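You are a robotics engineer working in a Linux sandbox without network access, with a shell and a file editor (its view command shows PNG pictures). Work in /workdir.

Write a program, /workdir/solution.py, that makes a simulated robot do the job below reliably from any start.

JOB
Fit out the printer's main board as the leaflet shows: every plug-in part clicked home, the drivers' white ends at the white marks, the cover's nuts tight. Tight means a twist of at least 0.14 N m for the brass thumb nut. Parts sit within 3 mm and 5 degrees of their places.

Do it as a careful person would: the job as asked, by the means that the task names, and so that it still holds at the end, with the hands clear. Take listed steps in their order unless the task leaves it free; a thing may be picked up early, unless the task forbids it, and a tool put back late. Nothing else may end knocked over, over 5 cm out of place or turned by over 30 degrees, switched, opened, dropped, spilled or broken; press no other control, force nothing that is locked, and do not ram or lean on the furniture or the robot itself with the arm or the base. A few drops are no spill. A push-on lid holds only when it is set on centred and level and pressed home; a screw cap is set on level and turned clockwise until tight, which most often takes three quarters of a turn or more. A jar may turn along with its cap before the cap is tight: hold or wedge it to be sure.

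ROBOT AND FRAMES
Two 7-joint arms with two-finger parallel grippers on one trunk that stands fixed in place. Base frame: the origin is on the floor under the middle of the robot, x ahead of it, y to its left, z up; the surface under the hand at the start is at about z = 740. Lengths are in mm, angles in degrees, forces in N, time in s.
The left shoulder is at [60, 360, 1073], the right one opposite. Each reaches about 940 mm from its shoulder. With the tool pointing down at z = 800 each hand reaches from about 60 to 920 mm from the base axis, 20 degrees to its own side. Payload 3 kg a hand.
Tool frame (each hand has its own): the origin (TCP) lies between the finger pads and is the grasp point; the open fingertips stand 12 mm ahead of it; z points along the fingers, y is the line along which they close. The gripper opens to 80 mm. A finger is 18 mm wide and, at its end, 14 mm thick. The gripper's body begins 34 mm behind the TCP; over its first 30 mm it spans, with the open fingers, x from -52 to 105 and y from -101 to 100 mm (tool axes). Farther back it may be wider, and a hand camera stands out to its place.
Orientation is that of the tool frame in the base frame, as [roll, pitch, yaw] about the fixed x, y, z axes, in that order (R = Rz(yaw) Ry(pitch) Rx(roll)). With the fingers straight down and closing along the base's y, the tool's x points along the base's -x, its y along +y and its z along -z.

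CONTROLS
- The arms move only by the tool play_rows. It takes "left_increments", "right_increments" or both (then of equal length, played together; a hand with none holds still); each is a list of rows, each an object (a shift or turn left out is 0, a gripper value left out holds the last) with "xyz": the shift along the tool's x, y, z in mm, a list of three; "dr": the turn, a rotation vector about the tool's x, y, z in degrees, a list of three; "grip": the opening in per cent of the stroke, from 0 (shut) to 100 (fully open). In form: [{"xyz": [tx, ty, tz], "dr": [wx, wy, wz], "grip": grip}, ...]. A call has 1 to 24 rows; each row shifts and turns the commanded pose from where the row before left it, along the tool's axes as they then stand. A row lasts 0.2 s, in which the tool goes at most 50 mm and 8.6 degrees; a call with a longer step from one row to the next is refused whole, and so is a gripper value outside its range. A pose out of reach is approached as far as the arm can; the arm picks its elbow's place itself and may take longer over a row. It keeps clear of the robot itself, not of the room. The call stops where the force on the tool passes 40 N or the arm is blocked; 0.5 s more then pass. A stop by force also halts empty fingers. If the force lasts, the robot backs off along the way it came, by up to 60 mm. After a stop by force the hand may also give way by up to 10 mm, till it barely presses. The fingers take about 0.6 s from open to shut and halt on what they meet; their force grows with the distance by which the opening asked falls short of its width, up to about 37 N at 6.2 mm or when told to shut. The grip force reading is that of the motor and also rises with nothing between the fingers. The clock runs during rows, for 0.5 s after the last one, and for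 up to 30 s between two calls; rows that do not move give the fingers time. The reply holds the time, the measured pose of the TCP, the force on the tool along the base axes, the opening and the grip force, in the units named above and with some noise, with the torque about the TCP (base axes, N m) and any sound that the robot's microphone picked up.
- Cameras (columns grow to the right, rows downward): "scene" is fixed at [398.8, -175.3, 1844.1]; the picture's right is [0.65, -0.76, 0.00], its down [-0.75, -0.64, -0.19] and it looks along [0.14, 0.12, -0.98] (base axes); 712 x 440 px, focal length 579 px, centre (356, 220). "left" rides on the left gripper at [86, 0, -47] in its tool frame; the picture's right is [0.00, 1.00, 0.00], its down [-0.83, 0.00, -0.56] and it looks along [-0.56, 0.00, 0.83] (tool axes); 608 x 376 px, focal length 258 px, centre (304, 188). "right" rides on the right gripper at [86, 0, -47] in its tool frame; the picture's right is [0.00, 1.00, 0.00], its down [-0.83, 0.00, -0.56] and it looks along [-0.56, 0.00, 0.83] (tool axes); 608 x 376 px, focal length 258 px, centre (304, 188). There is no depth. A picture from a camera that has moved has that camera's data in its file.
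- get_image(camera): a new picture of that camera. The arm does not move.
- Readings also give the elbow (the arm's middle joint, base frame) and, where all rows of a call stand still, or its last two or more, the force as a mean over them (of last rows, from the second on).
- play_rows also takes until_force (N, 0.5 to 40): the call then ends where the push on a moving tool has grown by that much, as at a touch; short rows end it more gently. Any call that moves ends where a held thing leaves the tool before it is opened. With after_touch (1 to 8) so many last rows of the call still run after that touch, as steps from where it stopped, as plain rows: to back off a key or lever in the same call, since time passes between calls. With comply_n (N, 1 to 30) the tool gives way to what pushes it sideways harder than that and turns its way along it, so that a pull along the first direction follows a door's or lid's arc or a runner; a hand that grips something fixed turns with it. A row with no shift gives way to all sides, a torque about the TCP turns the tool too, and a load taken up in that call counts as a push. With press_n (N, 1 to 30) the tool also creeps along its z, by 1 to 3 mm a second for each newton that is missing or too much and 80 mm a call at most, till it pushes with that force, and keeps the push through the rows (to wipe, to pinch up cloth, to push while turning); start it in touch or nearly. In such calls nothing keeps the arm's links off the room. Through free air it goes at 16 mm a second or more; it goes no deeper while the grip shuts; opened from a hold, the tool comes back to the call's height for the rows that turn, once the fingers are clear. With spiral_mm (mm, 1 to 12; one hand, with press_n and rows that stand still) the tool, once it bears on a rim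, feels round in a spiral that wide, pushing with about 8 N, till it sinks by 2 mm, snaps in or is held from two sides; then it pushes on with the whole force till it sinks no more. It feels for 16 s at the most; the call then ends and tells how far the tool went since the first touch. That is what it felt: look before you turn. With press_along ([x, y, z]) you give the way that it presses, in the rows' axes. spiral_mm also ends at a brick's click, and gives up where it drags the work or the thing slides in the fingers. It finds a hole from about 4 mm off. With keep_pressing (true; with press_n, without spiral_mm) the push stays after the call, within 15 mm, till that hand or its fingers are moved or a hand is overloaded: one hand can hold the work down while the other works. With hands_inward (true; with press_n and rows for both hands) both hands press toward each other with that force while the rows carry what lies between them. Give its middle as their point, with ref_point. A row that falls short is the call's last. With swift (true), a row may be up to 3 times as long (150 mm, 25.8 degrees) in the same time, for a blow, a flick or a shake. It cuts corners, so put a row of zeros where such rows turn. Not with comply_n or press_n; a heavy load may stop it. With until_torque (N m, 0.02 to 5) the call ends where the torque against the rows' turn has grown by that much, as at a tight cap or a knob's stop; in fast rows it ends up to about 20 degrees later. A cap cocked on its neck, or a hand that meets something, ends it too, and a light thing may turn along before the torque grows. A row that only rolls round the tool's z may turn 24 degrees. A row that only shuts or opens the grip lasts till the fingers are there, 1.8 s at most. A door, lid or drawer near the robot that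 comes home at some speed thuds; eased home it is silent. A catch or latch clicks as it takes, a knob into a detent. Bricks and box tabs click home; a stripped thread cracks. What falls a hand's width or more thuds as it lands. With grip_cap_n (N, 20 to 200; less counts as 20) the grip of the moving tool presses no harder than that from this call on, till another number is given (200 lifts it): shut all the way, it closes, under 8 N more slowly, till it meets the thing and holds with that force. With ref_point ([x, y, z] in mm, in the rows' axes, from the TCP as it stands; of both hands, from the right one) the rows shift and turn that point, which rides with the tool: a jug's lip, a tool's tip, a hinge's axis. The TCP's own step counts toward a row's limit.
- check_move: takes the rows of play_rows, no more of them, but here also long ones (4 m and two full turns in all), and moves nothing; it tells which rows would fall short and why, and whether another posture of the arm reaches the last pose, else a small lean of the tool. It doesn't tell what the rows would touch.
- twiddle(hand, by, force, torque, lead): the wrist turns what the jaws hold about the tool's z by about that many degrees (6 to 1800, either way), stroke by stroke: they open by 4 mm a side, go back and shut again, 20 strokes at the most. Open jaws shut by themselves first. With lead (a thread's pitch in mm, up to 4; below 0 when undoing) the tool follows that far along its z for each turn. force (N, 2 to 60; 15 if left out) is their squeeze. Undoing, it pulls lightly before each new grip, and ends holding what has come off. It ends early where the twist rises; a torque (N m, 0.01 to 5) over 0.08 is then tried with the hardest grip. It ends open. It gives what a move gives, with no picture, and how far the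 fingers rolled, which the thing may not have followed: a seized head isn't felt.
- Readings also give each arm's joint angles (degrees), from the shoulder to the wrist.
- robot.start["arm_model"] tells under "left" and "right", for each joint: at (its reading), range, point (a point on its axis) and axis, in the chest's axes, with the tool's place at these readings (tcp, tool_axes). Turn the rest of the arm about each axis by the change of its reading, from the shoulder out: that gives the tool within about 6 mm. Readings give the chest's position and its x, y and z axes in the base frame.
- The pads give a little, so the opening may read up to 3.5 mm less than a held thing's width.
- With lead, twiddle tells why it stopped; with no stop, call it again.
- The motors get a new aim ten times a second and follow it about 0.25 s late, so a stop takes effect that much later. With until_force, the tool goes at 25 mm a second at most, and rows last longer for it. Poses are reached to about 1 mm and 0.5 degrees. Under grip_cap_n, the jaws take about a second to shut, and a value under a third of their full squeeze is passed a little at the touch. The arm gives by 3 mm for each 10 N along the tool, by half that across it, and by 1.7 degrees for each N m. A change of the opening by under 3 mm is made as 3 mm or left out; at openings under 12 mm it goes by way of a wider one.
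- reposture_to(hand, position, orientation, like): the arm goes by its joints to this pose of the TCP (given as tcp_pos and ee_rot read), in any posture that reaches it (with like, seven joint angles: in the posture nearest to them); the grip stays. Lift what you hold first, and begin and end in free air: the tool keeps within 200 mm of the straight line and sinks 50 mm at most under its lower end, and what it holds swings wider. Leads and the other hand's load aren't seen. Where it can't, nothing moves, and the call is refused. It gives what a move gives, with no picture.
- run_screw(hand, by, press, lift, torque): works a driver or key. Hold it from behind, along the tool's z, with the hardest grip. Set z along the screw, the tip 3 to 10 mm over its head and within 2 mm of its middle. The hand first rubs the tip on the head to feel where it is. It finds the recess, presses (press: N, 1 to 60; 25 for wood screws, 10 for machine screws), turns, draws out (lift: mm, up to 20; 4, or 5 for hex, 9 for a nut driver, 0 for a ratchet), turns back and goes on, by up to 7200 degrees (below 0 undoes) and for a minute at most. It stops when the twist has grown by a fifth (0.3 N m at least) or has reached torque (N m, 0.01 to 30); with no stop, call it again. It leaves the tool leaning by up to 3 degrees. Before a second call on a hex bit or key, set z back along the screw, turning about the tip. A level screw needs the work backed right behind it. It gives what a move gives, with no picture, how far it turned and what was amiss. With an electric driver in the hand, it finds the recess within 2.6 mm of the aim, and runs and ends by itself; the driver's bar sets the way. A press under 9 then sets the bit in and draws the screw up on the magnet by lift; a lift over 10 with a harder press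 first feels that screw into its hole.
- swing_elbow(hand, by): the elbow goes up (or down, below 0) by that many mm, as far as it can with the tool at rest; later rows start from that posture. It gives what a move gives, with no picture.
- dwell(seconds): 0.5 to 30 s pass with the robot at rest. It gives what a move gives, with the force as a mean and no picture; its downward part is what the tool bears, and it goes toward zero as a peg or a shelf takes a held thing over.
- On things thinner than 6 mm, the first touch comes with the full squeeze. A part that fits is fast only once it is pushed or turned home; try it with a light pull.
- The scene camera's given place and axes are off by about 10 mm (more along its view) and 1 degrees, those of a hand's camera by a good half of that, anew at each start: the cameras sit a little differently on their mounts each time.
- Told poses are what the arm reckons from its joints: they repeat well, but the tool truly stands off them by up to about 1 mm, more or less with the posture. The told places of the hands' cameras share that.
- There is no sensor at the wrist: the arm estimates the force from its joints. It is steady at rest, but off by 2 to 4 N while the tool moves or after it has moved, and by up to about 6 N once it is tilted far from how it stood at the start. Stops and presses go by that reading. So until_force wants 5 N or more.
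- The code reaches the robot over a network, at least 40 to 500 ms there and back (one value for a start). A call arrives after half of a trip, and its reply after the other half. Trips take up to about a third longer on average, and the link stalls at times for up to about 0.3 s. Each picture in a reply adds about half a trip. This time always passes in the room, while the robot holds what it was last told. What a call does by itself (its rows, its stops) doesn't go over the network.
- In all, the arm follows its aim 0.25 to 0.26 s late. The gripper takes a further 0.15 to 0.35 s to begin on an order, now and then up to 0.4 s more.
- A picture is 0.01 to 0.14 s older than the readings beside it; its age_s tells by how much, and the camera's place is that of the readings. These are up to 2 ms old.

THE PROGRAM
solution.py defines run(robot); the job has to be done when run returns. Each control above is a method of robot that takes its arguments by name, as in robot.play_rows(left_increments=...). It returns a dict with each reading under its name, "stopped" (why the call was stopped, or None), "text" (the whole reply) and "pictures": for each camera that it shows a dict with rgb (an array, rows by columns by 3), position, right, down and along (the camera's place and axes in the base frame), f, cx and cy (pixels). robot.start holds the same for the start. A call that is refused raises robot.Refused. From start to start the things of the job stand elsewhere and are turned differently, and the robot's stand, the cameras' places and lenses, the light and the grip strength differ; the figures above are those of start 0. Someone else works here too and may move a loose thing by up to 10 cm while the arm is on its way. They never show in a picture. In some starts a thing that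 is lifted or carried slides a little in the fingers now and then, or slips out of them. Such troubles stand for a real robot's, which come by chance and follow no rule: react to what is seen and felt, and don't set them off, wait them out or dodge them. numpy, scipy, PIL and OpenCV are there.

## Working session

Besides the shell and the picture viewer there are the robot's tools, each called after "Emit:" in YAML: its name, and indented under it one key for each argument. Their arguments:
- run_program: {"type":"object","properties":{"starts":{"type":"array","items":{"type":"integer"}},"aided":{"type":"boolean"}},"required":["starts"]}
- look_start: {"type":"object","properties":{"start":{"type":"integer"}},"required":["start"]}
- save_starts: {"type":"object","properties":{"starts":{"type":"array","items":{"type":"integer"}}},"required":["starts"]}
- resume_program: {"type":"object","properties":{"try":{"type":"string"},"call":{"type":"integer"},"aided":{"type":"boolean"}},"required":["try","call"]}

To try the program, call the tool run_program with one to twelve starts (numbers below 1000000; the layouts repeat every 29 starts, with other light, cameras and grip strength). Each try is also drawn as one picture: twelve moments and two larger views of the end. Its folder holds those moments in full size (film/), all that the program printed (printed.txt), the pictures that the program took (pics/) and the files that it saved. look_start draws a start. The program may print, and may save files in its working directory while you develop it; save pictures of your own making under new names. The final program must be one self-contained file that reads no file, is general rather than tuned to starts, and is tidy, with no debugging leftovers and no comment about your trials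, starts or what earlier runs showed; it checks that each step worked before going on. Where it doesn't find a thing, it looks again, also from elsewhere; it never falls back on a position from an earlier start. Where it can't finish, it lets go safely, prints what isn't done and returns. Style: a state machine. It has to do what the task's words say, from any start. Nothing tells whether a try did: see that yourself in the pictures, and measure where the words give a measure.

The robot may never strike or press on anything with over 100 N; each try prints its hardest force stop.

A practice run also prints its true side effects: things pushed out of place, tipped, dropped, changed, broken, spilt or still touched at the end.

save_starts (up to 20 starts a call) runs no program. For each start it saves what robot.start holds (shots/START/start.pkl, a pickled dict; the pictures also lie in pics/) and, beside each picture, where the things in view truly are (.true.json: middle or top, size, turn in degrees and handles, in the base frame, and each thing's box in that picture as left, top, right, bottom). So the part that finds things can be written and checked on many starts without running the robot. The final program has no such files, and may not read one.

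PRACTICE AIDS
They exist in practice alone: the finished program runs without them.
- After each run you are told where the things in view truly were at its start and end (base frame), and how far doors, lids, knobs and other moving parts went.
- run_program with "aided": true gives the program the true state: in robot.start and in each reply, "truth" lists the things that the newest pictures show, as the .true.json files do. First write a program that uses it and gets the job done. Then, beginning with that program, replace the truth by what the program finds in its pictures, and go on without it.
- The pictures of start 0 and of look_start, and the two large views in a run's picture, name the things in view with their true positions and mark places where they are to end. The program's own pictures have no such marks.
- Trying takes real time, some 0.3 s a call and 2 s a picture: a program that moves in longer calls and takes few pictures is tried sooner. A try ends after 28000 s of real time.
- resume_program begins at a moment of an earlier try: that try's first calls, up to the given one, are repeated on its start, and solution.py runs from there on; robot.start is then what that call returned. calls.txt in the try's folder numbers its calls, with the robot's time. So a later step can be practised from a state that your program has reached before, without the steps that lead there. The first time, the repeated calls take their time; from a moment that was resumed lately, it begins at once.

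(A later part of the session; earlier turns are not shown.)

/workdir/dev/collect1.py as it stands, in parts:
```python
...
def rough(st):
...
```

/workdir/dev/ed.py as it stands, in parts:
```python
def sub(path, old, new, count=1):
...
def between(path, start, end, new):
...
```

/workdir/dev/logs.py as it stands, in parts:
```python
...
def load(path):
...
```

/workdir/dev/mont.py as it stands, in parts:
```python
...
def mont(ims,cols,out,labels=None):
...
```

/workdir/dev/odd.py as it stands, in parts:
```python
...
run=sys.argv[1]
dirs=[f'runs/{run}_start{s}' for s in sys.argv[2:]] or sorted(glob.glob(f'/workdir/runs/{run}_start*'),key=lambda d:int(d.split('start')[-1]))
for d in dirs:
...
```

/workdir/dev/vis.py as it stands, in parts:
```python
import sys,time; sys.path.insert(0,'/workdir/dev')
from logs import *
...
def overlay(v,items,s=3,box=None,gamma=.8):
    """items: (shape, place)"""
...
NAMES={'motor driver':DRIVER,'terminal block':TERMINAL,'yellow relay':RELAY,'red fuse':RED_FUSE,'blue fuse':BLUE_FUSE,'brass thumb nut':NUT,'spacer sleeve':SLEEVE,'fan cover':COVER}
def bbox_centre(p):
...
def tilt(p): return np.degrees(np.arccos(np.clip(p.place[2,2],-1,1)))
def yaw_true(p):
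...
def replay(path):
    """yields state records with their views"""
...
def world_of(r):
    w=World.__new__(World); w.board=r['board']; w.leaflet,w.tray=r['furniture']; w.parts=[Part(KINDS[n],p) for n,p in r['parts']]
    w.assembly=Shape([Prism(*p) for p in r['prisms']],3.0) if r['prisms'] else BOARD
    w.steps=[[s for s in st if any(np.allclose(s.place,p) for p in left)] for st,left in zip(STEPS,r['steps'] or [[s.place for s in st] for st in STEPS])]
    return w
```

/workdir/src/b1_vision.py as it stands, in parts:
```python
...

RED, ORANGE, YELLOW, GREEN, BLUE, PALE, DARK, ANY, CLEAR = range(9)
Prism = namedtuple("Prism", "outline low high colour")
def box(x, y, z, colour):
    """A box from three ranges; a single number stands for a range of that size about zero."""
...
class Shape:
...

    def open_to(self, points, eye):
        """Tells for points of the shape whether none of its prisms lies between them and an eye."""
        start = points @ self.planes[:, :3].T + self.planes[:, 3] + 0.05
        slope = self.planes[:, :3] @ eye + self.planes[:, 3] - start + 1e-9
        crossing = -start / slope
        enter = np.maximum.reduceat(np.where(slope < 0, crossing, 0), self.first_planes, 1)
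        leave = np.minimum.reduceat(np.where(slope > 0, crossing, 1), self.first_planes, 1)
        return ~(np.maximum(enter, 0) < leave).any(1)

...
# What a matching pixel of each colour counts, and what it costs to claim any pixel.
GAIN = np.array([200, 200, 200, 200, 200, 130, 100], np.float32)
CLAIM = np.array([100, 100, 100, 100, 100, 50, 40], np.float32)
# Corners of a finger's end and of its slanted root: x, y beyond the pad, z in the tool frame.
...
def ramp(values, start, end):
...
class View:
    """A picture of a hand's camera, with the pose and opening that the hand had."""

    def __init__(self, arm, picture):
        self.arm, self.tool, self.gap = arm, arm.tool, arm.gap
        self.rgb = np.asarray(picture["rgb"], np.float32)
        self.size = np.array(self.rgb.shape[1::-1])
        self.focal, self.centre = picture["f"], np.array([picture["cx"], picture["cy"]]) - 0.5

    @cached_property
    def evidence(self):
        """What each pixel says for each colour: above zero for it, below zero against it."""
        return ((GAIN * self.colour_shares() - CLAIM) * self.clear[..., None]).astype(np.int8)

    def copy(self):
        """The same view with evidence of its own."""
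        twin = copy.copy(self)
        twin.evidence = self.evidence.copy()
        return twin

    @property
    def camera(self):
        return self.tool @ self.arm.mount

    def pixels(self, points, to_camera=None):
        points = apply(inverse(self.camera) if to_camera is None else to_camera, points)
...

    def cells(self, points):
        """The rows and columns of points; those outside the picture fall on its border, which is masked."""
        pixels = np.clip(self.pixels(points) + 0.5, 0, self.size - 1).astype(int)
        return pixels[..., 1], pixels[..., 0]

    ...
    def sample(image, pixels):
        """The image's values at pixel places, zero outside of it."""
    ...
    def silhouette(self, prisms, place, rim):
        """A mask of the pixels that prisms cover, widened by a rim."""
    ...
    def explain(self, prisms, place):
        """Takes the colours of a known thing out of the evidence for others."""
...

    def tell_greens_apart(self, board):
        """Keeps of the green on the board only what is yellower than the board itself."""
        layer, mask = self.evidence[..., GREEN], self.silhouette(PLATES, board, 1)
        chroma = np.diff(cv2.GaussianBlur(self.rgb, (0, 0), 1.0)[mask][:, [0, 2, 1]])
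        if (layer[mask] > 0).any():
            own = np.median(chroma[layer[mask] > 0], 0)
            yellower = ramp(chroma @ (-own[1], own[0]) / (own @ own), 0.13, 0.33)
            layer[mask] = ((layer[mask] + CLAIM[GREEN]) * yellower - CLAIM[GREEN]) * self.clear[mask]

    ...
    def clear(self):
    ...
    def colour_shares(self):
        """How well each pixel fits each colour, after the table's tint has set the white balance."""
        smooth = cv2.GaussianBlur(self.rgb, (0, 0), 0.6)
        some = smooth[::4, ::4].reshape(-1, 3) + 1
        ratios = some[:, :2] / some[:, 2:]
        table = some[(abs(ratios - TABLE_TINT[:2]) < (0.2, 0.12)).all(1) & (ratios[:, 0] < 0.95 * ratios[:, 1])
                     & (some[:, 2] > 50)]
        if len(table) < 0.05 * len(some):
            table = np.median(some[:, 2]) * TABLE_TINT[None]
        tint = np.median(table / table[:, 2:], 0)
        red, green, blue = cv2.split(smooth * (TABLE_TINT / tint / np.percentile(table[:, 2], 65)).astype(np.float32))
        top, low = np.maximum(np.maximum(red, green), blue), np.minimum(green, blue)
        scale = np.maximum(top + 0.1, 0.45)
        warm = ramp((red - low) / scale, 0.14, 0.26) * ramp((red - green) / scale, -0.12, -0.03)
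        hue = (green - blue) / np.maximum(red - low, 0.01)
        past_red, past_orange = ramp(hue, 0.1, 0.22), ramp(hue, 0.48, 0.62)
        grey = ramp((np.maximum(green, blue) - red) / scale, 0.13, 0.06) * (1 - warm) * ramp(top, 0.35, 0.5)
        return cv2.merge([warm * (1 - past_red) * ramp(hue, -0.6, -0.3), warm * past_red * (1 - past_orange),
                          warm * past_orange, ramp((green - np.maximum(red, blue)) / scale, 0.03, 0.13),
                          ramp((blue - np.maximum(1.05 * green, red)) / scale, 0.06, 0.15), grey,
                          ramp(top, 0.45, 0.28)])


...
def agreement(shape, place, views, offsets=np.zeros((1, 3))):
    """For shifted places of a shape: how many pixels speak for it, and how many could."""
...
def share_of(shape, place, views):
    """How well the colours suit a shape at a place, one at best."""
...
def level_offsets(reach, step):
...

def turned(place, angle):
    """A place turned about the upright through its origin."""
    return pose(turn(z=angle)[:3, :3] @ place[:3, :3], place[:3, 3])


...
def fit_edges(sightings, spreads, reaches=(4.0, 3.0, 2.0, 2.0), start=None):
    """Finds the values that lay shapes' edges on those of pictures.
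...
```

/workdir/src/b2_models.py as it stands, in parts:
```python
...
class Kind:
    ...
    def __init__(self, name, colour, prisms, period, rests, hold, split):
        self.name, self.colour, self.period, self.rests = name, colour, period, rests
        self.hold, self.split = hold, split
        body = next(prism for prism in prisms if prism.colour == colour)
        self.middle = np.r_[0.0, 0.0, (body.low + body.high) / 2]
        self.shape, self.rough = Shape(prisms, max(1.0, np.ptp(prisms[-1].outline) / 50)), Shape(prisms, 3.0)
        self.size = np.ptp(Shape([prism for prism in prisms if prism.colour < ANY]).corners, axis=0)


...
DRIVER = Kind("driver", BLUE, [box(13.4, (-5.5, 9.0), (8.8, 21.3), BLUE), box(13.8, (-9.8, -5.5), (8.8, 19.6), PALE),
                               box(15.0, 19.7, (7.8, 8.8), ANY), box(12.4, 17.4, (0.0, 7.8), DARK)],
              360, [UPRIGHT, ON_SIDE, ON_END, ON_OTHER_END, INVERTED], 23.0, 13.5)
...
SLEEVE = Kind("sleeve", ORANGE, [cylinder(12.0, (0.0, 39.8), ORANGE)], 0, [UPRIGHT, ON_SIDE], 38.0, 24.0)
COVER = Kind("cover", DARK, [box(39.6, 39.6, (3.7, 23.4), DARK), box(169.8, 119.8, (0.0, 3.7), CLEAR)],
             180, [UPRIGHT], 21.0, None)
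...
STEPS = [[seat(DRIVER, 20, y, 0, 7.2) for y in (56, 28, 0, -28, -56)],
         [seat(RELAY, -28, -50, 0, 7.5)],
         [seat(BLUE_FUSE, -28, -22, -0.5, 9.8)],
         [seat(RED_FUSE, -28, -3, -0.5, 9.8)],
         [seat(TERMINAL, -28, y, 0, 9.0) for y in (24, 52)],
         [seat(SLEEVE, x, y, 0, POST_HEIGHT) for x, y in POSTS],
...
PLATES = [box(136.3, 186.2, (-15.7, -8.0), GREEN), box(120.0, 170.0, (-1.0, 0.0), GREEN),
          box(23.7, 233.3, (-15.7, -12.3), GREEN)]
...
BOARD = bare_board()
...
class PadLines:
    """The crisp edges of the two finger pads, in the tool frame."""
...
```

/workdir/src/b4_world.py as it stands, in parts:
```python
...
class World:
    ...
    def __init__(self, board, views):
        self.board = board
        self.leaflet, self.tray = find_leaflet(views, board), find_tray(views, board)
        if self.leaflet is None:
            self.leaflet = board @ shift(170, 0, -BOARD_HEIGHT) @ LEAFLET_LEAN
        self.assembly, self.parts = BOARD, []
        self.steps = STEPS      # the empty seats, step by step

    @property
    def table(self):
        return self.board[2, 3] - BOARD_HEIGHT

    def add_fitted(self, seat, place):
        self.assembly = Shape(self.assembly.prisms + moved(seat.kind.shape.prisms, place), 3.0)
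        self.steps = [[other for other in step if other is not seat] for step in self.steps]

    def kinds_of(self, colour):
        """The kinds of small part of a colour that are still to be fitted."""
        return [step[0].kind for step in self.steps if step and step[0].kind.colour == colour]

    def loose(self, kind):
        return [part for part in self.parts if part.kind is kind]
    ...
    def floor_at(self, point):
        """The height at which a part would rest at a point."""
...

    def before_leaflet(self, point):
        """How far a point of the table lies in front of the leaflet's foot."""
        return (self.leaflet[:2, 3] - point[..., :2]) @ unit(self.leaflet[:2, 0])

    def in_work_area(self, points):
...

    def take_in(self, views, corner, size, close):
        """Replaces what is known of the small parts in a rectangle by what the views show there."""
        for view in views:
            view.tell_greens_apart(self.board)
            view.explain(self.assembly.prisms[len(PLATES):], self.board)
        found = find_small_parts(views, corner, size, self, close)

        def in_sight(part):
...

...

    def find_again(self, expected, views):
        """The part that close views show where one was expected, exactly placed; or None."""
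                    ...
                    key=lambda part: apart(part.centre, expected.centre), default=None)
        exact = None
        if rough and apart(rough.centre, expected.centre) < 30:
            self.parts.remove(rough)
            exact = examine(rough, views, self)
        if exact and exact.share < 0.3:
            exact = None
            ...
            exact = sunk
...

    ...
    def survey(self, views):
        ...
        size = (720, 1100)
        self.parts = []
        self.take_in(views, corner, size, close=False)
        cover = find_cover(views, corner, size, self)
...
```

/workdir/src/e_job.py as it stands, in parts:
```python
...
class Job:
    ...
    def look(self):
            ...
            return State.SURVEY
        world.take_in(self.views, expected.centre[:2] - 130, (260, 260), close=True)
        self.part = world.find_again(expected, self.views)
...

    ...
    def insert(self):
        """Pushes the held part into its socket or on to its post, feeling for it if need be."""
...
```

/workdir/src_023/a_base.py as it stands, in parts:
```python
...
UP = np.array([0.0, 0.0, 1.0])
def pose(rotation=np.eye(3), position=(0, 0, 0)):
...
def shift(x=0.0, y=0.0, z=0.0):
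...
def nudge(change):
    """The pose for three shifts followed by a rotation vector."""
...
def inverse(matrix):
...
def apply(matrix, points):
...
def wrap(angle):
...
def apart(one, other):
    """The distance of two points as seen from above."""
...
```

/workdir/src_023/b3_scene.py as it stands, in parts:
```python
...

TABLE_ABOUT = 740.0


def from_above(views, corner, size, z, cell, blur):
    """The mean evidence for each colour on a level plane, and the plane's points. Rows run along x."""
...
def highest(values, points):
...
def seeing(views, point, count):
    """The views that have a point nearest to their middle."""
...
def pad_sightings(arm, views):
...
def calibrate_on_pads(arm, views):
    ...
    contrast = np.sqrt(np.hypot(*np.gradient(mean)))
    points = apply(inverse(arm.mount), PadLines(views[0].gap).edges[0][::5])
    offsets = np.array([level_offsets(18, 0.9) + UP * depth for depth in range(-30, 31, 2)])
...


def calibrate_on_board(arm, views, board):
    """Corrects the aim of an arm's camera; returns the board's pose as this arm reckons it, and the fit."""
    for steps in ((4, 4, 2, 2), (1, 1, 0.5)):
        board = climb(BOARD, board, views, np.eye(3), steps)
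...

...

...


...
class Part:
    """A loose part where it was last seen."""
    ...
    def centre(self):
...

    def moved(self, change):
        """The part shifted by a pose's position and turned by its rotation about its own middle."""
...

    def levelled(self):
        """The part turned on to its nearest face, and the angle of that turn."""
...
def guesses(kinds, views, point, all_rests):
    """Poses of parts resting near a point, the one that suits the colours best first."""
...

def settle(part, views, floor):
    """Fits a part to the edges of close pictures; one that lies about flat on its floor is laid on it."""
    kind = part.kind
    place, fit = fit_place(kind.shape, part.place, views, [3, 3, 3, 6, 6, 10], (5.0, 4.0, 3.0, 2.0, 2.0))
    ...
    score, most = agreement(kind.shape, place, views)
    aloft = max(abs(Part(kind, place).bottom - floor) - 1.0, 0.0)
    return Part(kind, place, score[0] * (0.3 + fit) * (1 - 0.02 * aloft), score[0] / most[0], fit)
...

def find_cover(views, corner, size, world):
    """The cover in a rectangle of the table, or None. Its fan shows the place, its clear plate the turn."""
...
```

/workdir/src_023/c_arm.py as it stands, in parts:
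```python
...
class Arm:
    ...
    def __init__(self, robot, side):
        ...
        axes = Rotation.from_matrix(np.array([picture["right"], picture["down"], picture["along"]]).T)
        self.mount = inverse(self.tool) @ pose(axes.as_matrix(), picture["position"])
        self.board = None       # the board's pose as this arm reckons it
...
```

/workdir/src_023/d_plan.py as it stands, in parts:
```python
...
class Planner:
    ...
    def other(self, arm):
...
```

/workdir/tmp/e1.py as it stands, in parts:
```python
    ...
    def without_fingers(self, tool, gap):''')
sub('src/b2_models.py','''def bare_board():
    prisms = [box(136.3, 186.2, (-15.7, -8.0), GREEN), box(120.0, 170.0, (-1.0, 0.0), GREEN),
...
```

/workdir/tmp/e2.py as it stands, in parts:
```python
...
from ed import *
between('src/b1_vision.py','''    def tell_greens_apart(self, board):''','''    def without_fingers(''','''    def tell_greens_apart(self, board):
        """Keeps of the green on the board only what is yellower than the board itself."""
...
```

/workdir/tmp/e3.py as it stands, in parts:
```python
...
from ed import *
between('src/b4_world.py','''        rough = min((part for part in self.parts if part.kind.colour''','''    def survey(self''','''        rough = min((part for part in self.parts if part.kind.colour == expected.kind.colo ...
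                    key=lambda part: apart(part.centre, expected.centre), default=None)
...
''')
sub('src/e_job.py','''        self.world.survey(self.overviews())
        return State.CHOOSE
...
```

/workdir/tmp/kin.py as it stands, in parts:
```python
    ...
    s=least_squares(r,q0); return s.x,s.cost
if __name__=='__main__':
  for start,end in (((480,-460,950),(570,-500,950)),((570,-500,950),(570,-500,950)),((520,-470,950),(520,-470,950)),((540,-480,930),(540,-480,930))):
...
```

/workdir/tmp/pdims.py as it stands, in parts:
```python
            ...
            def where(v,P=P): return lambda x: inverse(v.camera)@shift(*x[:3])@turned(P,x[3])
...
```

View /workdir/tmp/a.png

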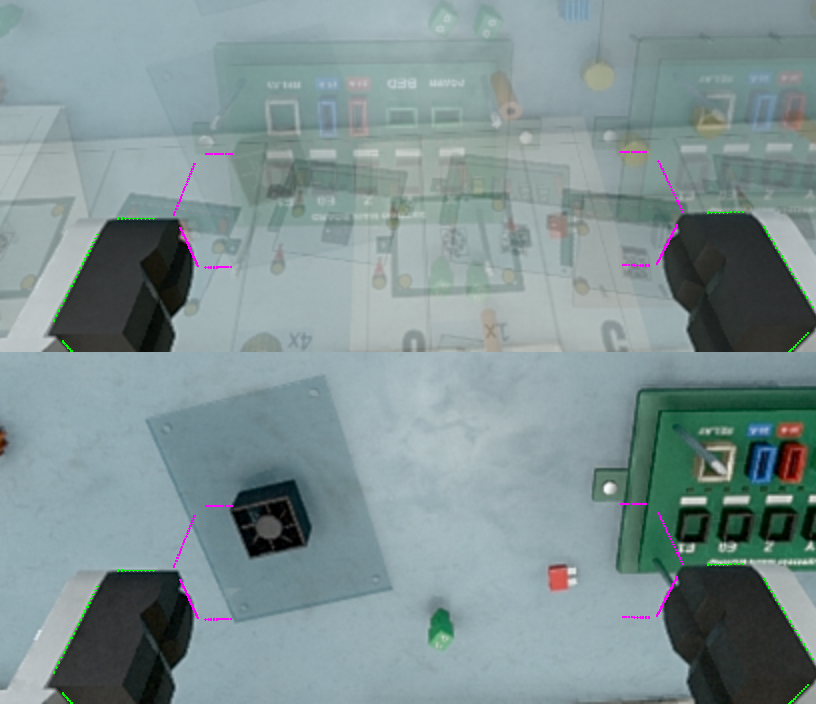

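```bash
cd /workdir && python dev/calls.py 024_start19 473 479 j | cut -c1-260; python dev/calls.py 024_start17 826 831 j | cut -c1-200; cat > dev/cases.py <<'E'
"""cases.py RUN...: collects the looks at parts that are not standing on the table"""
import sys,glob,pickle,os; sys.path.insert(0,'/workdir/dev')
from vis import *
def pack(v): return dict(png=cv2.imencode('.png',v.rgb.astype('uint8'))[1],tool=v.tool,gap=v.gap,mount=v.arm.mount,f=v.focal,c=v.centre)
def unpack(d):
    class A: pass
    a=A(); a.tool,a.gap,a.mount=d['tool'],d['gap'],d['mount']
    return View(a,dict(rgb=cv2.imdecode(d['png'],1),f=d['f'],cx=d['c'][0]+.5,cy=d['c'][1]+.5))
def load_cases(pat='*'):
    return [c for f in sorted(glob.glob(f'/workdir/cases/{pat}.pkl')) for c in pickle.load(open(f,'rb'))]
def world_c(c):
    w=world_of(c['r'])
    w.assembly=BOARD; left=w.steps; w.steps=STEPS
    for st,l in zip(STEPS,left):
        for s in st:
            if not any(s is o for o in l): w.add_fitted(s,s.place)
    return w
if __name__=='__main__':
    os.makedirs('/workdir/cases',exist_ok=True)
    for run in sys.argv[1:]:
        for d in sorted(glob.glob(f'/workdir/runs/{run}_start*')):
            R=replay(d); out=[]; seen=[]
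            for i,r in enumerate(R):
                if r['state'] not in('look','survey') or not r['views']: continue
                truth={(t['name'],tuple(t['centre'])):t for v in r['views'] for t in v.truth or [] if t['name'] in NAMES and 'centre' in t}
                out.append(dict(name=d.split('/')[-1]+':%d'%r['n'],state=r['state'],after=R[i-1]['state'],expected=r['part'] and (r['part'].kind.name,r['part'].place),
                    r={k:r[k] for k in('board','furniture','parts','steps')}|{'prisms':None},views=[pack(v) for v in r['views']],truth=list(truth.values())))
            pickle.dump(out,open('/workdir/cases/'+d.split('/')[-1]+'.pkl','wb'))
E
python dev/cases.py 023 024; du -sh cases; df -h . | tail -1
cat > tmp/lying.py <<'E'
import sys; sys.path.insert(0,'/workdir/dev')
from cases import *
ims=[];lab=[];seen=set()
for c in load_cases():
    if c['state']!='look': continue
    for t in c['truth']:
        key=(t['name'],c['name'].split(':')[0],round(t['tilt']/30))
        if t['tilt']>10 and t['name'] not in('spacer sleeve','red fuse','blue fuse') and apart(t['centre'],c['expected'][1][:3,3])<40 and key not in seen:
            seen.add(key); v=unpack(c['views'][0]); px=v.pixels(np.array(t['centre'])).astype(int)
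            ims.append(overlay(v,[],3,[px[0]-36,px[1]-36,px[0]+36,px[1]+36])); lab.append(c['name']+' t%d'%t['tilt'])
mont(ims,6,'tmp/a.png',lab)
E
python tmp/lying.py
```

```text
473 l 6 [0 0 0]  {'press_n': 25.0, 'spiral_mm': 4} t 1046.2 [647.9, -147.9, 778.4] [174.4, 0.7, 87.9] F [0.0, -1.3, 2.5] g 18.2 [31.3, 63.6, 15.5, 64.9, -22.1, 49.3, -40.3] the left tool went since the first touch: [-2.9, 4.6, -7.5] | heard: snap | stopped in 
-- check
474 l 1 [0 0 0] [26]  t 1047.7 [648.3, -147.8, 777.2] [174.4, 0.7, 87.9] F [-2.1, -1.8, -1.9] g 26.3 [31.3, 63.8, 15.5, 64.6, -22.0, 49.4, -40.4] 
475 l 3 [ -0.6   2.2 -44.9]   t 1049.2 [647.7, -148.0, 822.7] [174.0, 0.8, 87.9] F [0.0, 0.0, -1.3] g 26.3 [30.6, 58.4, 16.2, 67.8, -21.6, 51.4, -40.3] 
476 pic left
-- choose
-- survey
-- finish
477 l 18 [ 492.5  279.2 -134.1] [80]  t 1055.3 [520.0, 470.5, 950.6] [-180.0, 0.2, 179.9] F [-3.1, -2.3, -1.1] g 80.1 [-9.1, -2.4, -4.5, 141.2, -0.2, 41.0, -13.5] 
478 l 0   {'by': 300} t 1056.5 [520.1, 470.0, 950.5] [-179.9, 0.3, 180.0] F [-3.1, -1.6, -0.5] g 80.1 [-9.0, -2.4, -4.5, 141.2, -0.1, 40.9, -13.5] left hand out of reach, approached as far as the arm can: row 1
479 l 0   {'position': [620.1, 500.0, 953.0], 'orientation': [180.0, 0.0, 180.0], 'like': [-15.0, 15.0, 0.0, 120.0, 0.0, 45.0, -15.0]} t 1058.4 [620.1, 500.0, 953.0] [179.8, -0.2, 180.0] F [-0.7, -2.1, -1.4] g 80.1 [-13.3, 13.2, -0.7, 119.8, -0.1, 47.1, -13.9]
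826 r 2 [ 0.  0. 14.]  {'until_force': 8} t 2237.6 [469.8, -23.0, 912.6] [179.9, 45.1, -90.1] F [1.2, -0.9, -2.7] g 30.7 [22.6, 9.1, 11.6, 137.6, 82.9, 34.7, -128.8] hardest press of base, trunk or ar
827 r 1 [0 0 0] [0]  t 2239.1 [470.3, -23.3, 912.6] [179.9, 45.1, -90.1] F [2.2, -0.4, -2.8] g 17.2 [22.5, 9.1, 11.5, 137.6, 82.9, 34.7, -128.8] hardest press of base, trunk or arm so far: 37 N
828 l 1 [0 0 0] [31]  t 2240.6 [470.3, -1.1, 900.0] [180.0, 45.1, 90.1] F [-1.1, -0.5, 0.5] g 31.1 [-15.9, 42.7, 43.6, 111.4, -142.8, -25.6, 73.1] hardest press of base, trunk or arm so far: 37 N
829 l 7 [   0.    0. -140.]   t 2242.7 [469.0, 78.4, 978.7] [179.7, 45.2, 90.3] F [-3.3, -0.1, -2.0] g 31.1 [-39.5, 38.4, 64.8, 115.4, -163.3, -32.7, 92.3] left hand out of reach, approached as far as
830 l 18 [203.9 271.7 -94.9] [80]  t 2246.9 [496.8, 287.5, 963.8] [180.0, 21.7, 138.3] F [-1.6, -0.7, -1.3] g 80.0 [-13.0, 7.9, 12.2, 125.5, -155.8, -32.9, 118.3] left hand out of reach, approached as
831 l 0   {'by': 300} t 2248.2 [496.7, 287.4, 963.6] [179.9, 21.6, 138.2] F [-1.6, -0.7, -1.3] g 80.0 [-13.0, 7.9, 12.2, 125.5, -155.9, -32.9, 118.4] left hand out of reach, approached as far as the a
348M	cases
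/dev/vda        252G  5.0G   77G   7% /
```

View /workdir/tmp/a.png

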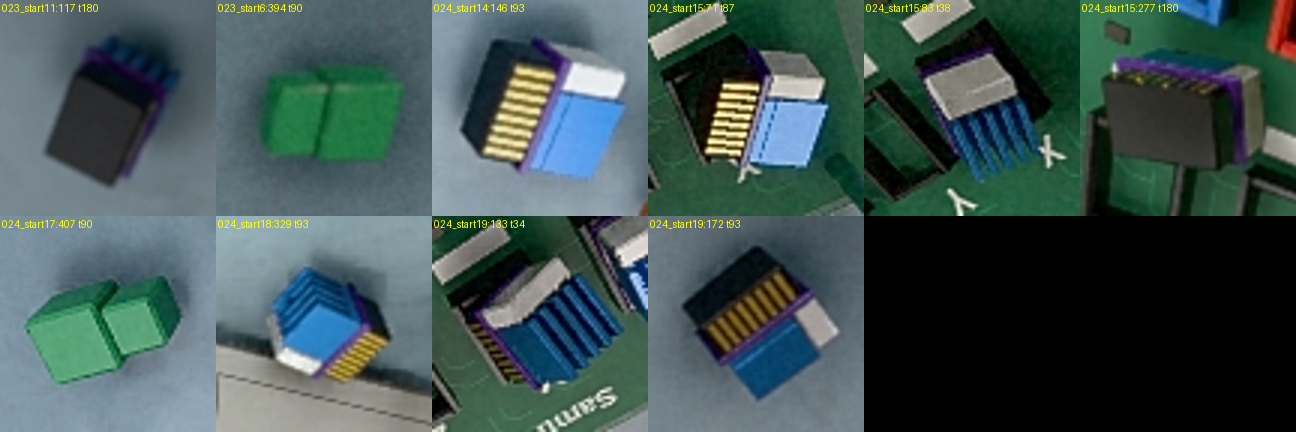

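```bash
cd /workdir && cat > tmp/e4.py <<'E'
import sys; sys.path.insert(0,'/workdir/dev')
from ed import *
sub('src/b1_vision.py','PALE, DARK, ANY, CLEAR = range(9)','PALE, DARK, GOLD, ANY, CLEAR = range(10)')
sub('src/b1_vision.py','''[200, 200, 200, 200, 200, 130, 100]''','''[200, 200, 200, 200, 200, 130, 100, 130]''')
sub('src/b1_vision.py','''[100, 100, 100, 100, 100, 50, 40]''','''[100, 100, 100, 100, 100, 50, 40, 40]''')
between('src/b1_vision.py','''        return cv2.merge([warm''','''

# ----''','''        greenish = ramp((green - np.maximum(red, blue)) / scale, 0.03, 0.13)
        bluish = ramp((blue - np.maximum(1.05 * green, red)) / scale, 0.06, 0.15)
        return cv2.merge([warm * (1 - past_red) * ramp(hue, -0.6, -0.3), warm * past_red * (1 - past_orange),
                          warm * past_orange, greenish, bluish, grey, ramp(top, 0.45, 0.28) * (1 - greenish),
                          cv2.dilate(warm * past_orange, np.ones((3, 3), np.uint8))])
''')
sub('src/b1_vision.py','''    def open_to(self, points, eye):''','''    @cached_property
    def skin(self):
        """The face points of a known colour that no other prism covers, with their normals, areas and colours."""
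        points, normals, _, colours = self.faces
        heights = (points + 0.1 * normals) @ self.planes[:, :3].T + self.planes[:, 3]
        bare = (np.maximum.reduceat(heights, self.first_planes, 1) > 0).all(1) & (colours < ANY)
        return [column[bare] for column in self.faces]

    def open_to(self, points, eye):''')
sub('src/b1_vision.py','''    def cells(self, points):''','''    def cells(self, points, to_camera=None):''')
sub('src/b1_vision.py','''np.clip(self.pixels(points) + 0.5, 0''','''np.clip(self.pixels(points, to_camera) + 0.5, 0''')
sub('src/b1_vision.py','''    def tell_greens_apart(self, board):''','''    def cover_up(self, part):
        """Takes all that a known loose part shows out of the evidence for others."""
        mask = self.silhouette(part.kind.shape.prisms, part.place, 1)
        self.evidence[mask] = np.minimum(self.evidence[mask], 0)

    def tell_greens_apart(self, board):''')
sub('src/b1_vision.py','''def turned(place, angle):''','''def agreements(shape, turns, origins, views):
    """A quick measure of agreement for many poses at once, which leaves out what the shape hides of itself."""
    points, normals, areas, colours = shape.skin
    score = 0.0
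    for view in views:
        to_camera = inverse(view.camera)
        axes, origin = (to_camera[:3, :3] @ turns).transpose(0, 2, 1), apply(to_camera, origins)[:, None]
        rows, columns = view.cells(points @ axes + origin, np.eye(4))
        facing = np.maximum(-(axes @ origin.transpose(0, 2, 1))[..., 0] @ normals.T, 0)
        score += (view.evidence[rows, columns, colours] * facing) @ areas / np.linalg.norm(origin[:, 0], axis=1) ** 3
    return score


def tumble(shape, views, point, colour, floor, least_upward=-1.0):
    """Poses of any turn that suit the colours round a point of one colour, by a random search; the best first."""
    random = np.random.default_rng(0)
    points, _, _, colours = shape.skin
    middle = points.mean(0)
    turns = Rotation.from_quat(random.normal(size=(int(5000 / (1 - least_upward)), 4))).as_matrix()
    turns = turns[turns[:, 2, 2] >= least_upward]
    anchors = (random.choice(points[colours == colour], len(turns)) + points[colours == colour].mean(0)) / 2
    turns, centres = turns[:, None], (point + np.einsum("nij,nj->ni", turns, middle - anchors))[:, None]
    for count, size in ((120, 1.0), (100, 0.8), (70, 0.6), (50, 0.5), (40, 0.35), (30, 0.25), (24, 0.15), (24, 0.0)):
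        origins = centres - turns @ middle
        sunk = np.maximum(floor - 1.0 - origins[..., 2] - (turns[..., 2, :] @ shape.corners.T).min(-1), 0)[..., None] * UP
        scores = agreements(shape, turns.reshape(-1, 3, 3), (origins + sunk).reshape(-1, 3), views).reshape(len(turns), -1)
        scores[turns[..., 2, 2] < least_upward] = -np.inf
        best = np.argsort(-scores.max(1))[:count]
        turns, centres = (values[best, scores.argmax(1)[best], None] for values in (turns, centres + sunk))
        steps = size * random.normal(size=(count, 1500 // count, 6)) * (np.arange(1500 // count) > 0)[:, None]
        spins = Rotation.from_rotvec(16.0 * steps[..., 3:].reshape(-1, 3), degrees=True).as_matrix()
        turns, centres = spins.reshape(count, -1, 3, 3) @ turns, centres + 3.0 * steps[..., :3]
    return [pose(rotation, centre - rotation @ middle) for rotation, centre in zip(turns[:, 0], centres[:, 0])]


def turned(place, angle):''')
sub('src/b2_models.py','''box(15.0, 19.7, (7.8, 8.8), ANY), box(12.4, 17.4, (0.0, 7.8), DARK)],''','''box(15.0, 19.7, (7.8, 8.8), BLUE), box(12.4, 17.4, (0.0, 7.8), DARK),
                               box(12.8, 16.0, (0.3, 7.8), GOLD)],''')
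sub('src/b2_models.py','''        self.middle = np.r_''','''        self.colours = {prism.colour for prism in prisms}
        self.middle = np.r_''')
between('src/b3_scene.py','''    points = apply(inverse(arm.mount), PadLines''','''

def calibrate_on_board''','''    told, fits = arm.told_mount, []
    points = apply(inverse(told), PadLines(views[0].gap).edges[0][::5])
    for depths in np.arange(-30, 30, 1.5).reshape(8, -1):
        offsets = np.array([level_offsets(18, 0.9) + UP * depth for depth in depths])
        scores = [View.sample(contrast, views[0].pixels(points - layer[:, None], np.eye(4))).sum(1) for layer in offsets]
        arm.mount = told @ shift(*highest(np.array(scores), offsets))
        values, fit = fit_edges(pad_sightings(arm, views), [2, 2, 2, 0.01, 0.01, 0.3], (5.0, 3.0, 2.0))
        fits.append((fit, arm.mount @ nudge(values)))
    arm.mount = max(fits, key=lambda result: result[0])[1]
''')
sub('src/c_arm.py','''        self.mount = inverse(self.tool)''','''        self.mount = self.told_mount = inverse(self.tool)''')
between('src/b3_scene.py','''def settle(part''','''    kind = part.kind''','''def tumbled(kinds, views, point, colour, floor, count):
    """Unlike poses of parts that lie anyhow at a point, the one that suits the colours best first."""
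    parts = []
    for kind in kinds:
        unlike = []
        for place in tumble(kind.rough, views, point, colour, floor):
            part = Part(kind, place)
            if len(unlike) < count and not any(part.lies_like(other) for other in unlike):
                score, most = agreement(kind.shape, place, views)
                unlike.append(Part(kind, place, score[0], score[0] / most[0]))
        parts += unlike
    return sorted(parts, key=lambda part: -part.score)


def settle(part, views, floor):
    """Fits a part to the edges of close pictures; one that lies about flat on its floor is laid on it."""
''')
sub('src/b3_scene.py','''    def moved(self, change):''','''    def lies_like(self, other):
        """Whether another part of the kind has about the same pose."""
        cosines = np.diag(inverse(self.place) @ other.place)[:3]
        along = abs(cosines[2]) if self.kind is SLEEVE else cosines[2]
        across = {0: 1.0, 180: abs(cosines[0]), 360: cosines[0]}[self.kind.period]
        return min(along, across) > 0.94 and np.linalg.norm(self.centre - other.centre) < 4.0

    def moved(self, change):''')
between('src/b3_scene.py','''    aloft = max(abs''','''def find_cover''','''    height = Part(kind, place).bottom - floor
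    doubt = 0.02 * max(-height - 1.0, 0.0) + min(0.02 * max(height - 1.0, 0.0), 0.1) + 0.05 * (Part(kind, place).levelled()[1] > 6.0)
    return Part(kind, place, score[0] * (0.3 + fit) * (1 - doubt), score[0] / most[0], fit)


def find_small_parts(views, corner, size, world, all_rests):
    """The small parts in a rectangle of the table, roughly placed. The views' evidence is used up."""
    maps = [from_above(views, corner, size, world.table + height, 3.0, (9, 9)) for height in SEARCH_HEIGHTS]
    votes, points = (np.array(values) for values in zip(*maps))
    votes[(points[..., 2] > world.ceiling_at(points)) | ~world.in_work_area(points)] = -1.0
    found = []
    for colour in filter(world.kinds_of, (RED, ORANGE, YELLOW, GREEN, BLUE, DARK)):
        layer = cv2.GaussianBlur(votes[..., colour].max(0), (0, 0), 1.0)
        peaks = (layer > (0.5 if colour == DARK else 0.12)) & (layer == cv2.dilate(layer, np.ones((7, 7), np.uint8)))
        for row, column in np.argwhere(peaks):
            point = highest(votes[:, row, column, colour], points[:, row, column])
            kinds, near, floor = world.kinds_of(colour), seeing(views, point, 3), world.floor_at(point)
            options = guesses(kinds, near, np.r_[point[:2], floor], all_rests or colour == DARK)[:1]
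            if options[0].share < 0.6:
                options += tumbled(kinds, near, point, colour, floor, 1)
            found.append(max(options, key=lambda option: option.score))
    parts = []
    for part in sorted(found, key=lambda part: -part.share):
        if share_of(part.kind.shape, part.place, seeing(views, part.centre, 3)) > 0.3 and world.in_work_area(part.centre):
            parts.append(part)
            for view in views:
                view.cover_up(part)
    return parts


def examine(part, views, world):
    """The exact kind and pose of a roughly known small part."""
    kinds, floor = world.kinds_of(part.kind.colour), world.floor_at(part.centre)

    def best_of(options):
        return [settle(option, views, floor) for option in options if option.score >= 0.6 * abs(options[0].score)]

    found = best_of(guesses(kinds, views, np.r_[part.centre[:2], floor], True))
    if not found or not max(found, key=lambda option: option.score).certain:
        found += best_of(tumbled(kinds, views, part.centre, part.kind.colour, floor, 8))
    return max(found, key=lambda option: option.score, default=None)


''')
sub('src/b3_scene.py','''    def lies_like(self, other):''','''    @property
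    def certain(self):
        """Whether colours and edges leave no doubt about its pose."""
        return self.share > 0.75 and self.fit > 0.55

    def lies_like(self, other):''')
sub('src/b3_scene.py','''TABLE_ABOUT = 740.0
''','''TABLE_ABOUT = 740.0
SEARCH_HEIGHTS = (4, 11, 18, 27, 36, 45, 55, 65, 75, 88)
''')
sub('src/b4_world.py','''        return [step[0].kind for step in self.steps if step and step[0].kind.colour == colour]
''','''        kinds = [step[0].kind for step in self.steps if step]
        return [kind for kind in kinds if kind is not COVER and (kind.colour == colour or colour == DARK and kind is DRIVER)]
''')
sub('src/b4_world.py','''    def before_leaflet(self, point):''','''    def ceiling_at(self, points):
        """The height up to which a part may lie at some points."""
        near_board = (abs(apply(inverse(self.board), points)[..., :2]) < (80, 105)).all(-1)
        return np.where(near_board, self.board[2, 3] + max(prism.high for prism in self.assembly.prisms if prism.colour != ANY) + 20,
                        self.table + 30)

    def before_leaflet(self, point):''')
between('src/b4_world.py','''    def take_in(self''','''    def find_again(''','''    def unexplained(self, views, parts):
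        """Copies of views without the evidence that the board and some loose parts account for."""
        views = [view.copy() for view in views]
        for view in views:
            view.tell_greens_apart(self.board)
            view.explain(self.assembly.prisms[len(PLATES):], self.board)
            for part in parts:
                view.cover_up(part)
        return views

    def take_in(self, views, middle):
        """Replaces what is known of the small parts round a point by what close views show there."""
        def in_sight(part):
            return (abs(part.centre - middle)[:2] < 122).all() and all(view.clear[view.cells(part.centre)] for view in views)

        sure = [part for part in self.parts if part.kind is COVER
                or part.fit and in_sight(part) and share_of(part.kind.shape, part.place, views) > 0.8 * max(part.share, 0.7)]
        found = list(filter(in_sight, find_small_parts(self.unexplained(views, sure), middle[:2] - 130, (260, 260), self, True)))
        self.parts = found + [part for part in self.parts if part in sure or not (
            in_sight(part) or any(apart(part.centre, other.centre) < 10 for other in found))]

''')
sub('src/b4_world.py','''        exact = None
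        if rough and apart(rough.centre, expected.centre) < 30:
            self.parts.remove(rough)
            exact = examine(rough, views, self)
''','''        rough = rough if rough and apart(rough.centre, expected.centre) < 30 else None
        self.parts = [part for part in self.parts if part is not rough]
        views = self.unexplained(views, [part for part in self.parts if part.fit or part.share > 0.7])
        exact = rough and examine(rough, views, self)
''')
between('src/b4_world.py','''        self.parts = []
        self.take_in(views, corner, size, close=False)''',None,'''        cover = find_cover(views, corner, size, self) if any(self.steps[:-1]) else None
        self.parts = [cover] if cover else []
        self.parts += find_small_parts(self.unexplained(views, self.parts), corner, size, self, False)
''')
sub('src/e_job.py','world.take_in(self.views, expected.centre[:2] - 130, (260, 260), close=True)','world.take_in(self.views, expected.centre)')
E
python tmp/e4.py; dev/build.sh dev dev/drops.py
cat > dev/tlook.py <<'E'
"""tlook.py PATTERN [hard|all|names...]: reruns the close looks offline"""
import sys; sys.path.insert(0,'/workdir/dev')
from cases import *
from multiprocessing import Pool
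def err(p,truth):
    T=[t for t in truth if NAMES[t['name']] is p.kind]
    if not T: return 99,99,None
    t=min(T,key=lambda t:np.linalg.norm(t['centre']-bbox_centre(p))); a=abs(tilt(p)-t['tilt'])
    if p.kind is SLEEVE: a=min(a,abs(180-tilt(p)-t['tilt']))
    if p.kind.period and t['tilt']<20: a=max(a,abs(wrap((yaw_true(p)-t['yaw'])*360/p.kind.period))*p.kind.period/360)
    return np.linalg.norm(t['centre']-bbox_centre(p)),a,t
def one(c):
    t0=time.process_time(); w=world_c(c); views=[unpack(d) for d in c['views']]; e=Part(KINDS[c['expected'][0]],c['expected'][1])
    w.take_in(views,e.centre); p=w.find_again(e,views); msg=[]; bad=False
    fitted=[apply(w.board@s.place,s.kind.middle) for st,l in zip(STEPS,w.steps) for s in st if not any(s is o for o in l)]
    T=[t for t in c['truth'] if not any(apart(t['centre'],f)<4 and abs(t['centre'][2]-f[2])<9 for f in fitted)]
    near=[t for t in T if apart(t['centre'],e.centre)<100 and all(v.clear[v.cells(np.array(t['centre']))] for v in views) and (t['name']!='fan cover' or e.kind is COVER)]
    for t in near:
        if not any(q.kind.colour==NAMES[t['name']].colour and apart(bbox_centre(q),t['centre'])<9 for q in w.parts): msg.append('MISSED %s %s t%d'%(t['name'],t['centre'],t['tilt'])); bad=True
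    for q in w.parts:
        if q.score and not any(apart(bbox_centre(q),t['centre'])<14 for t in T): msg.append('FALSE %s %s s%.2f'%(q.kind.name,q.centre.round(),q.share)); bad=True
    im=None
    if p:
        d,a,t=err(p,T); msg.insert(0,'%s d%.1f a%.0f t%s s%.2f f%.2f'%(p.kind.name,d,a,t and t['tilt'],p.share,p.fit)); bad|=d>2 or a>6
        v=views[0]; px=v.pixels(p.centre).astype(int); h=110 if p.kind is COVER else 45
        im=overlay(v,[(p.kind.shape,p.place)],2,[px[0]-h,px[1]-h,px[0]+h,px[1]+h]).resize((180,180))
    return c['name'],bad,time.process_time()-t0,msg,im
def hard(c):
    e=c['expected'][1][:3,3]
    return c['after']=='search' or any(apart(t['centre'],e)<35 and (t['tilt']>5 and 'fuse' not in t['name'] and 'sleeve' not in t['name'] or t['foot_top_z'][0]>750) for t in c['truth'])
if __name__=='__main__':
    mode=sys.argv[2:]; C=[];seen=set()
    for c in load_cases(sys.argv[1]):
        if c['state']!='look' or len(c['views'])<2: continue
        if mode==['hard'] or mode==['easy']:
            key=(c['name'].split(':')[0],c['expected'][0],tuple(np.round(c['expected'][1][:2,3]/12)))
            if hard(c)!=(mode==['hard']) or key in seen: continue
            seen.add(key)
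        elif c['name'] not in mode: continue
        C.append(c)
    with Pool(2) as P: res=P.map(one,C,1)
    B=[r for r in res if r[1] or mode[0] not in('hard','easy')]
    for n,bad,t,msg,im in B: print(n,'%.0fs'%t,'; '.join(msg)[:200])
    print(len(res),'cases',sum(r[1] for r in res),'bad; cpu mean %.1f max %.1f'%(np.mean([r[2] for r in res]),max(r[2] for r in res)))
    pickle.dump([r[:4] for r in res],open('/workdir/tmp/tlook.pkl','wb'))
    B=[r for r in B if r[4]][:28]
    if B: mont([r[4] for r in B],7,'/workdir/tmp/a.png',[r[0] for r in B])
E
export OMP_NUM_THREADS=1 OPENBLAS_NUM_THREADS=1; time python dev/tlook.py '*' hard
```

```text
023_start11:110 3s FALSE nut [701.  70. 750.] s0.97
023_start11:117 5s driver d0.7 a0 t180 s0.62 f0.54; FALSE nut [702.  69. 750.] s0.97; FALSE nut [581.  80. 750.] s0.97; FALSE nut [600.  -6. 750.] s0.92
024_start14:75 2s FALSE nut [770. 118. 749.] s0.96
024_start14:146 4s driver d1.0 a3 t93 s0.87 f0.66; FALSE nut [582. 158. 749.] s0.96
024_start14:269 3s driver d1.0 a3 t93 s0.90 f0.65; FALSE nut [770. 118. 749.] s0.94
024_start15:159 4s driver d2.2 a9 t93 s0.78 f0.48
024_start15:170 4s driver d2.3 a11 t93 s0.76 f0.53
024_start15:423 5s MISSED motor driver [679.0, -92.0, 767.0] t180
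024_start16:172 2s driver d0.8 a0 t0 s0.85 f0.69; FALSE nut [550. -56. 750.] s0.98
024_start16:326 2s terminal block d1.5 a2 t0 s0.14 f0.53; FALSE nut [768. -53. 750.] s0.64
024_start16:352 1s terminal block d1.3 a1 t0 s0.15 f0.44; FALSE nut [549. -55. 750.] s0.96; FALSE nut [767. -52. 749.] s0.80
024_start16:378 1s sleeve d0.9 a0 t0 s0.91 f0.85; FALSE nut [550. -56. 749.] s0.96; FALSE nut [657.  62. 749.] s0.96
024_start16:393 1s sleeve d0.7 a0 t90 s1.00 f0.68; FALSE nut [550. -56. 749.] s0.92
024_start16:434 1s sleeve d0.7 a0 t0 s0.96 f0.92; FALSE nut [767. -53. 750.] s0.97; FALSE nut [658.  62. 750.] s0.94
024_start16:501 1s FALSE nut [550. -56. 749.] s0.96
024_start17:151 1s FALSE nut [693. 107. 744.] s0.90
024_start17:364 1s MISSED terminal block [552.0, -124.0, 748.0] t90
024_start17:740 1s nut d2.6 a0 t0 s0.91 f0.81
024_start17:886 1s nut d99.0 a99 tNone s0.97 f0.67; FALSE nut [642. -68. 809.] s0.97
024_start17:909 1s FALSE nut [643. -67. 809.] s0.96
024_start18:366 6s driver d1.3 a3 t93 s0.86 f0.65; FALSE nut [582.  28. 750.] s0.94
024_start18:379 5s driver d0.9 a3 t93 s0.87 f0.66; FALSE nut [582.  29. 750.] s0.97
024_start18:396 5s driver d0.8 a3 t93 s0.88 f0.62; FALSE nut [582.  29. 750.] s0.97
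024_start18:403 5s driver d0.9 a3 t93 s0.86 f0.63; FALSE nut [581.  29. 750.] s0.94
024_start18:439 5s driver d1.2 a3 t93 s0.84 f0.61; FALSE nut [582.  29. 750.] s0.96
024_start18:462 4s driver d1.1 a3 t93 s0.86 f0.62; FALSE nut [582.  28. 750.] s0.95
024_start18:512 4s driver d1.1 a3 t93 s0.85 f0.58; FALSE nut [582.  28. 750.] s0.97
024_start18:564 5s driver d1.0 a3 t93 s0.85 f0.62; FALSE nut [582.  29. 750.] s0.97
024_start19:172 5s driver d0.8 a3 t93 s0.84 f0.61; FALSE nut [495. -42. 750.] s0.95; FALSE nut [549.  55. 750.] s0.93
024_start19:218 1s MISSED motor driver [630.0, -135.0, 766.0] t96
024_start19:304 5s driver d0.9 a0 t0 s0.75 f0.62; MISSED motor driver [630.0, -135.0, 766.0] t96
024_start19:321 0s MISSED motor driver [630.0, -135.0, 766.0] t96
60 cases 32 bad; cpu mean 2.6 max 6.2
real	1m23.224s
user	2m38.867s
sys	0m1.149s
```

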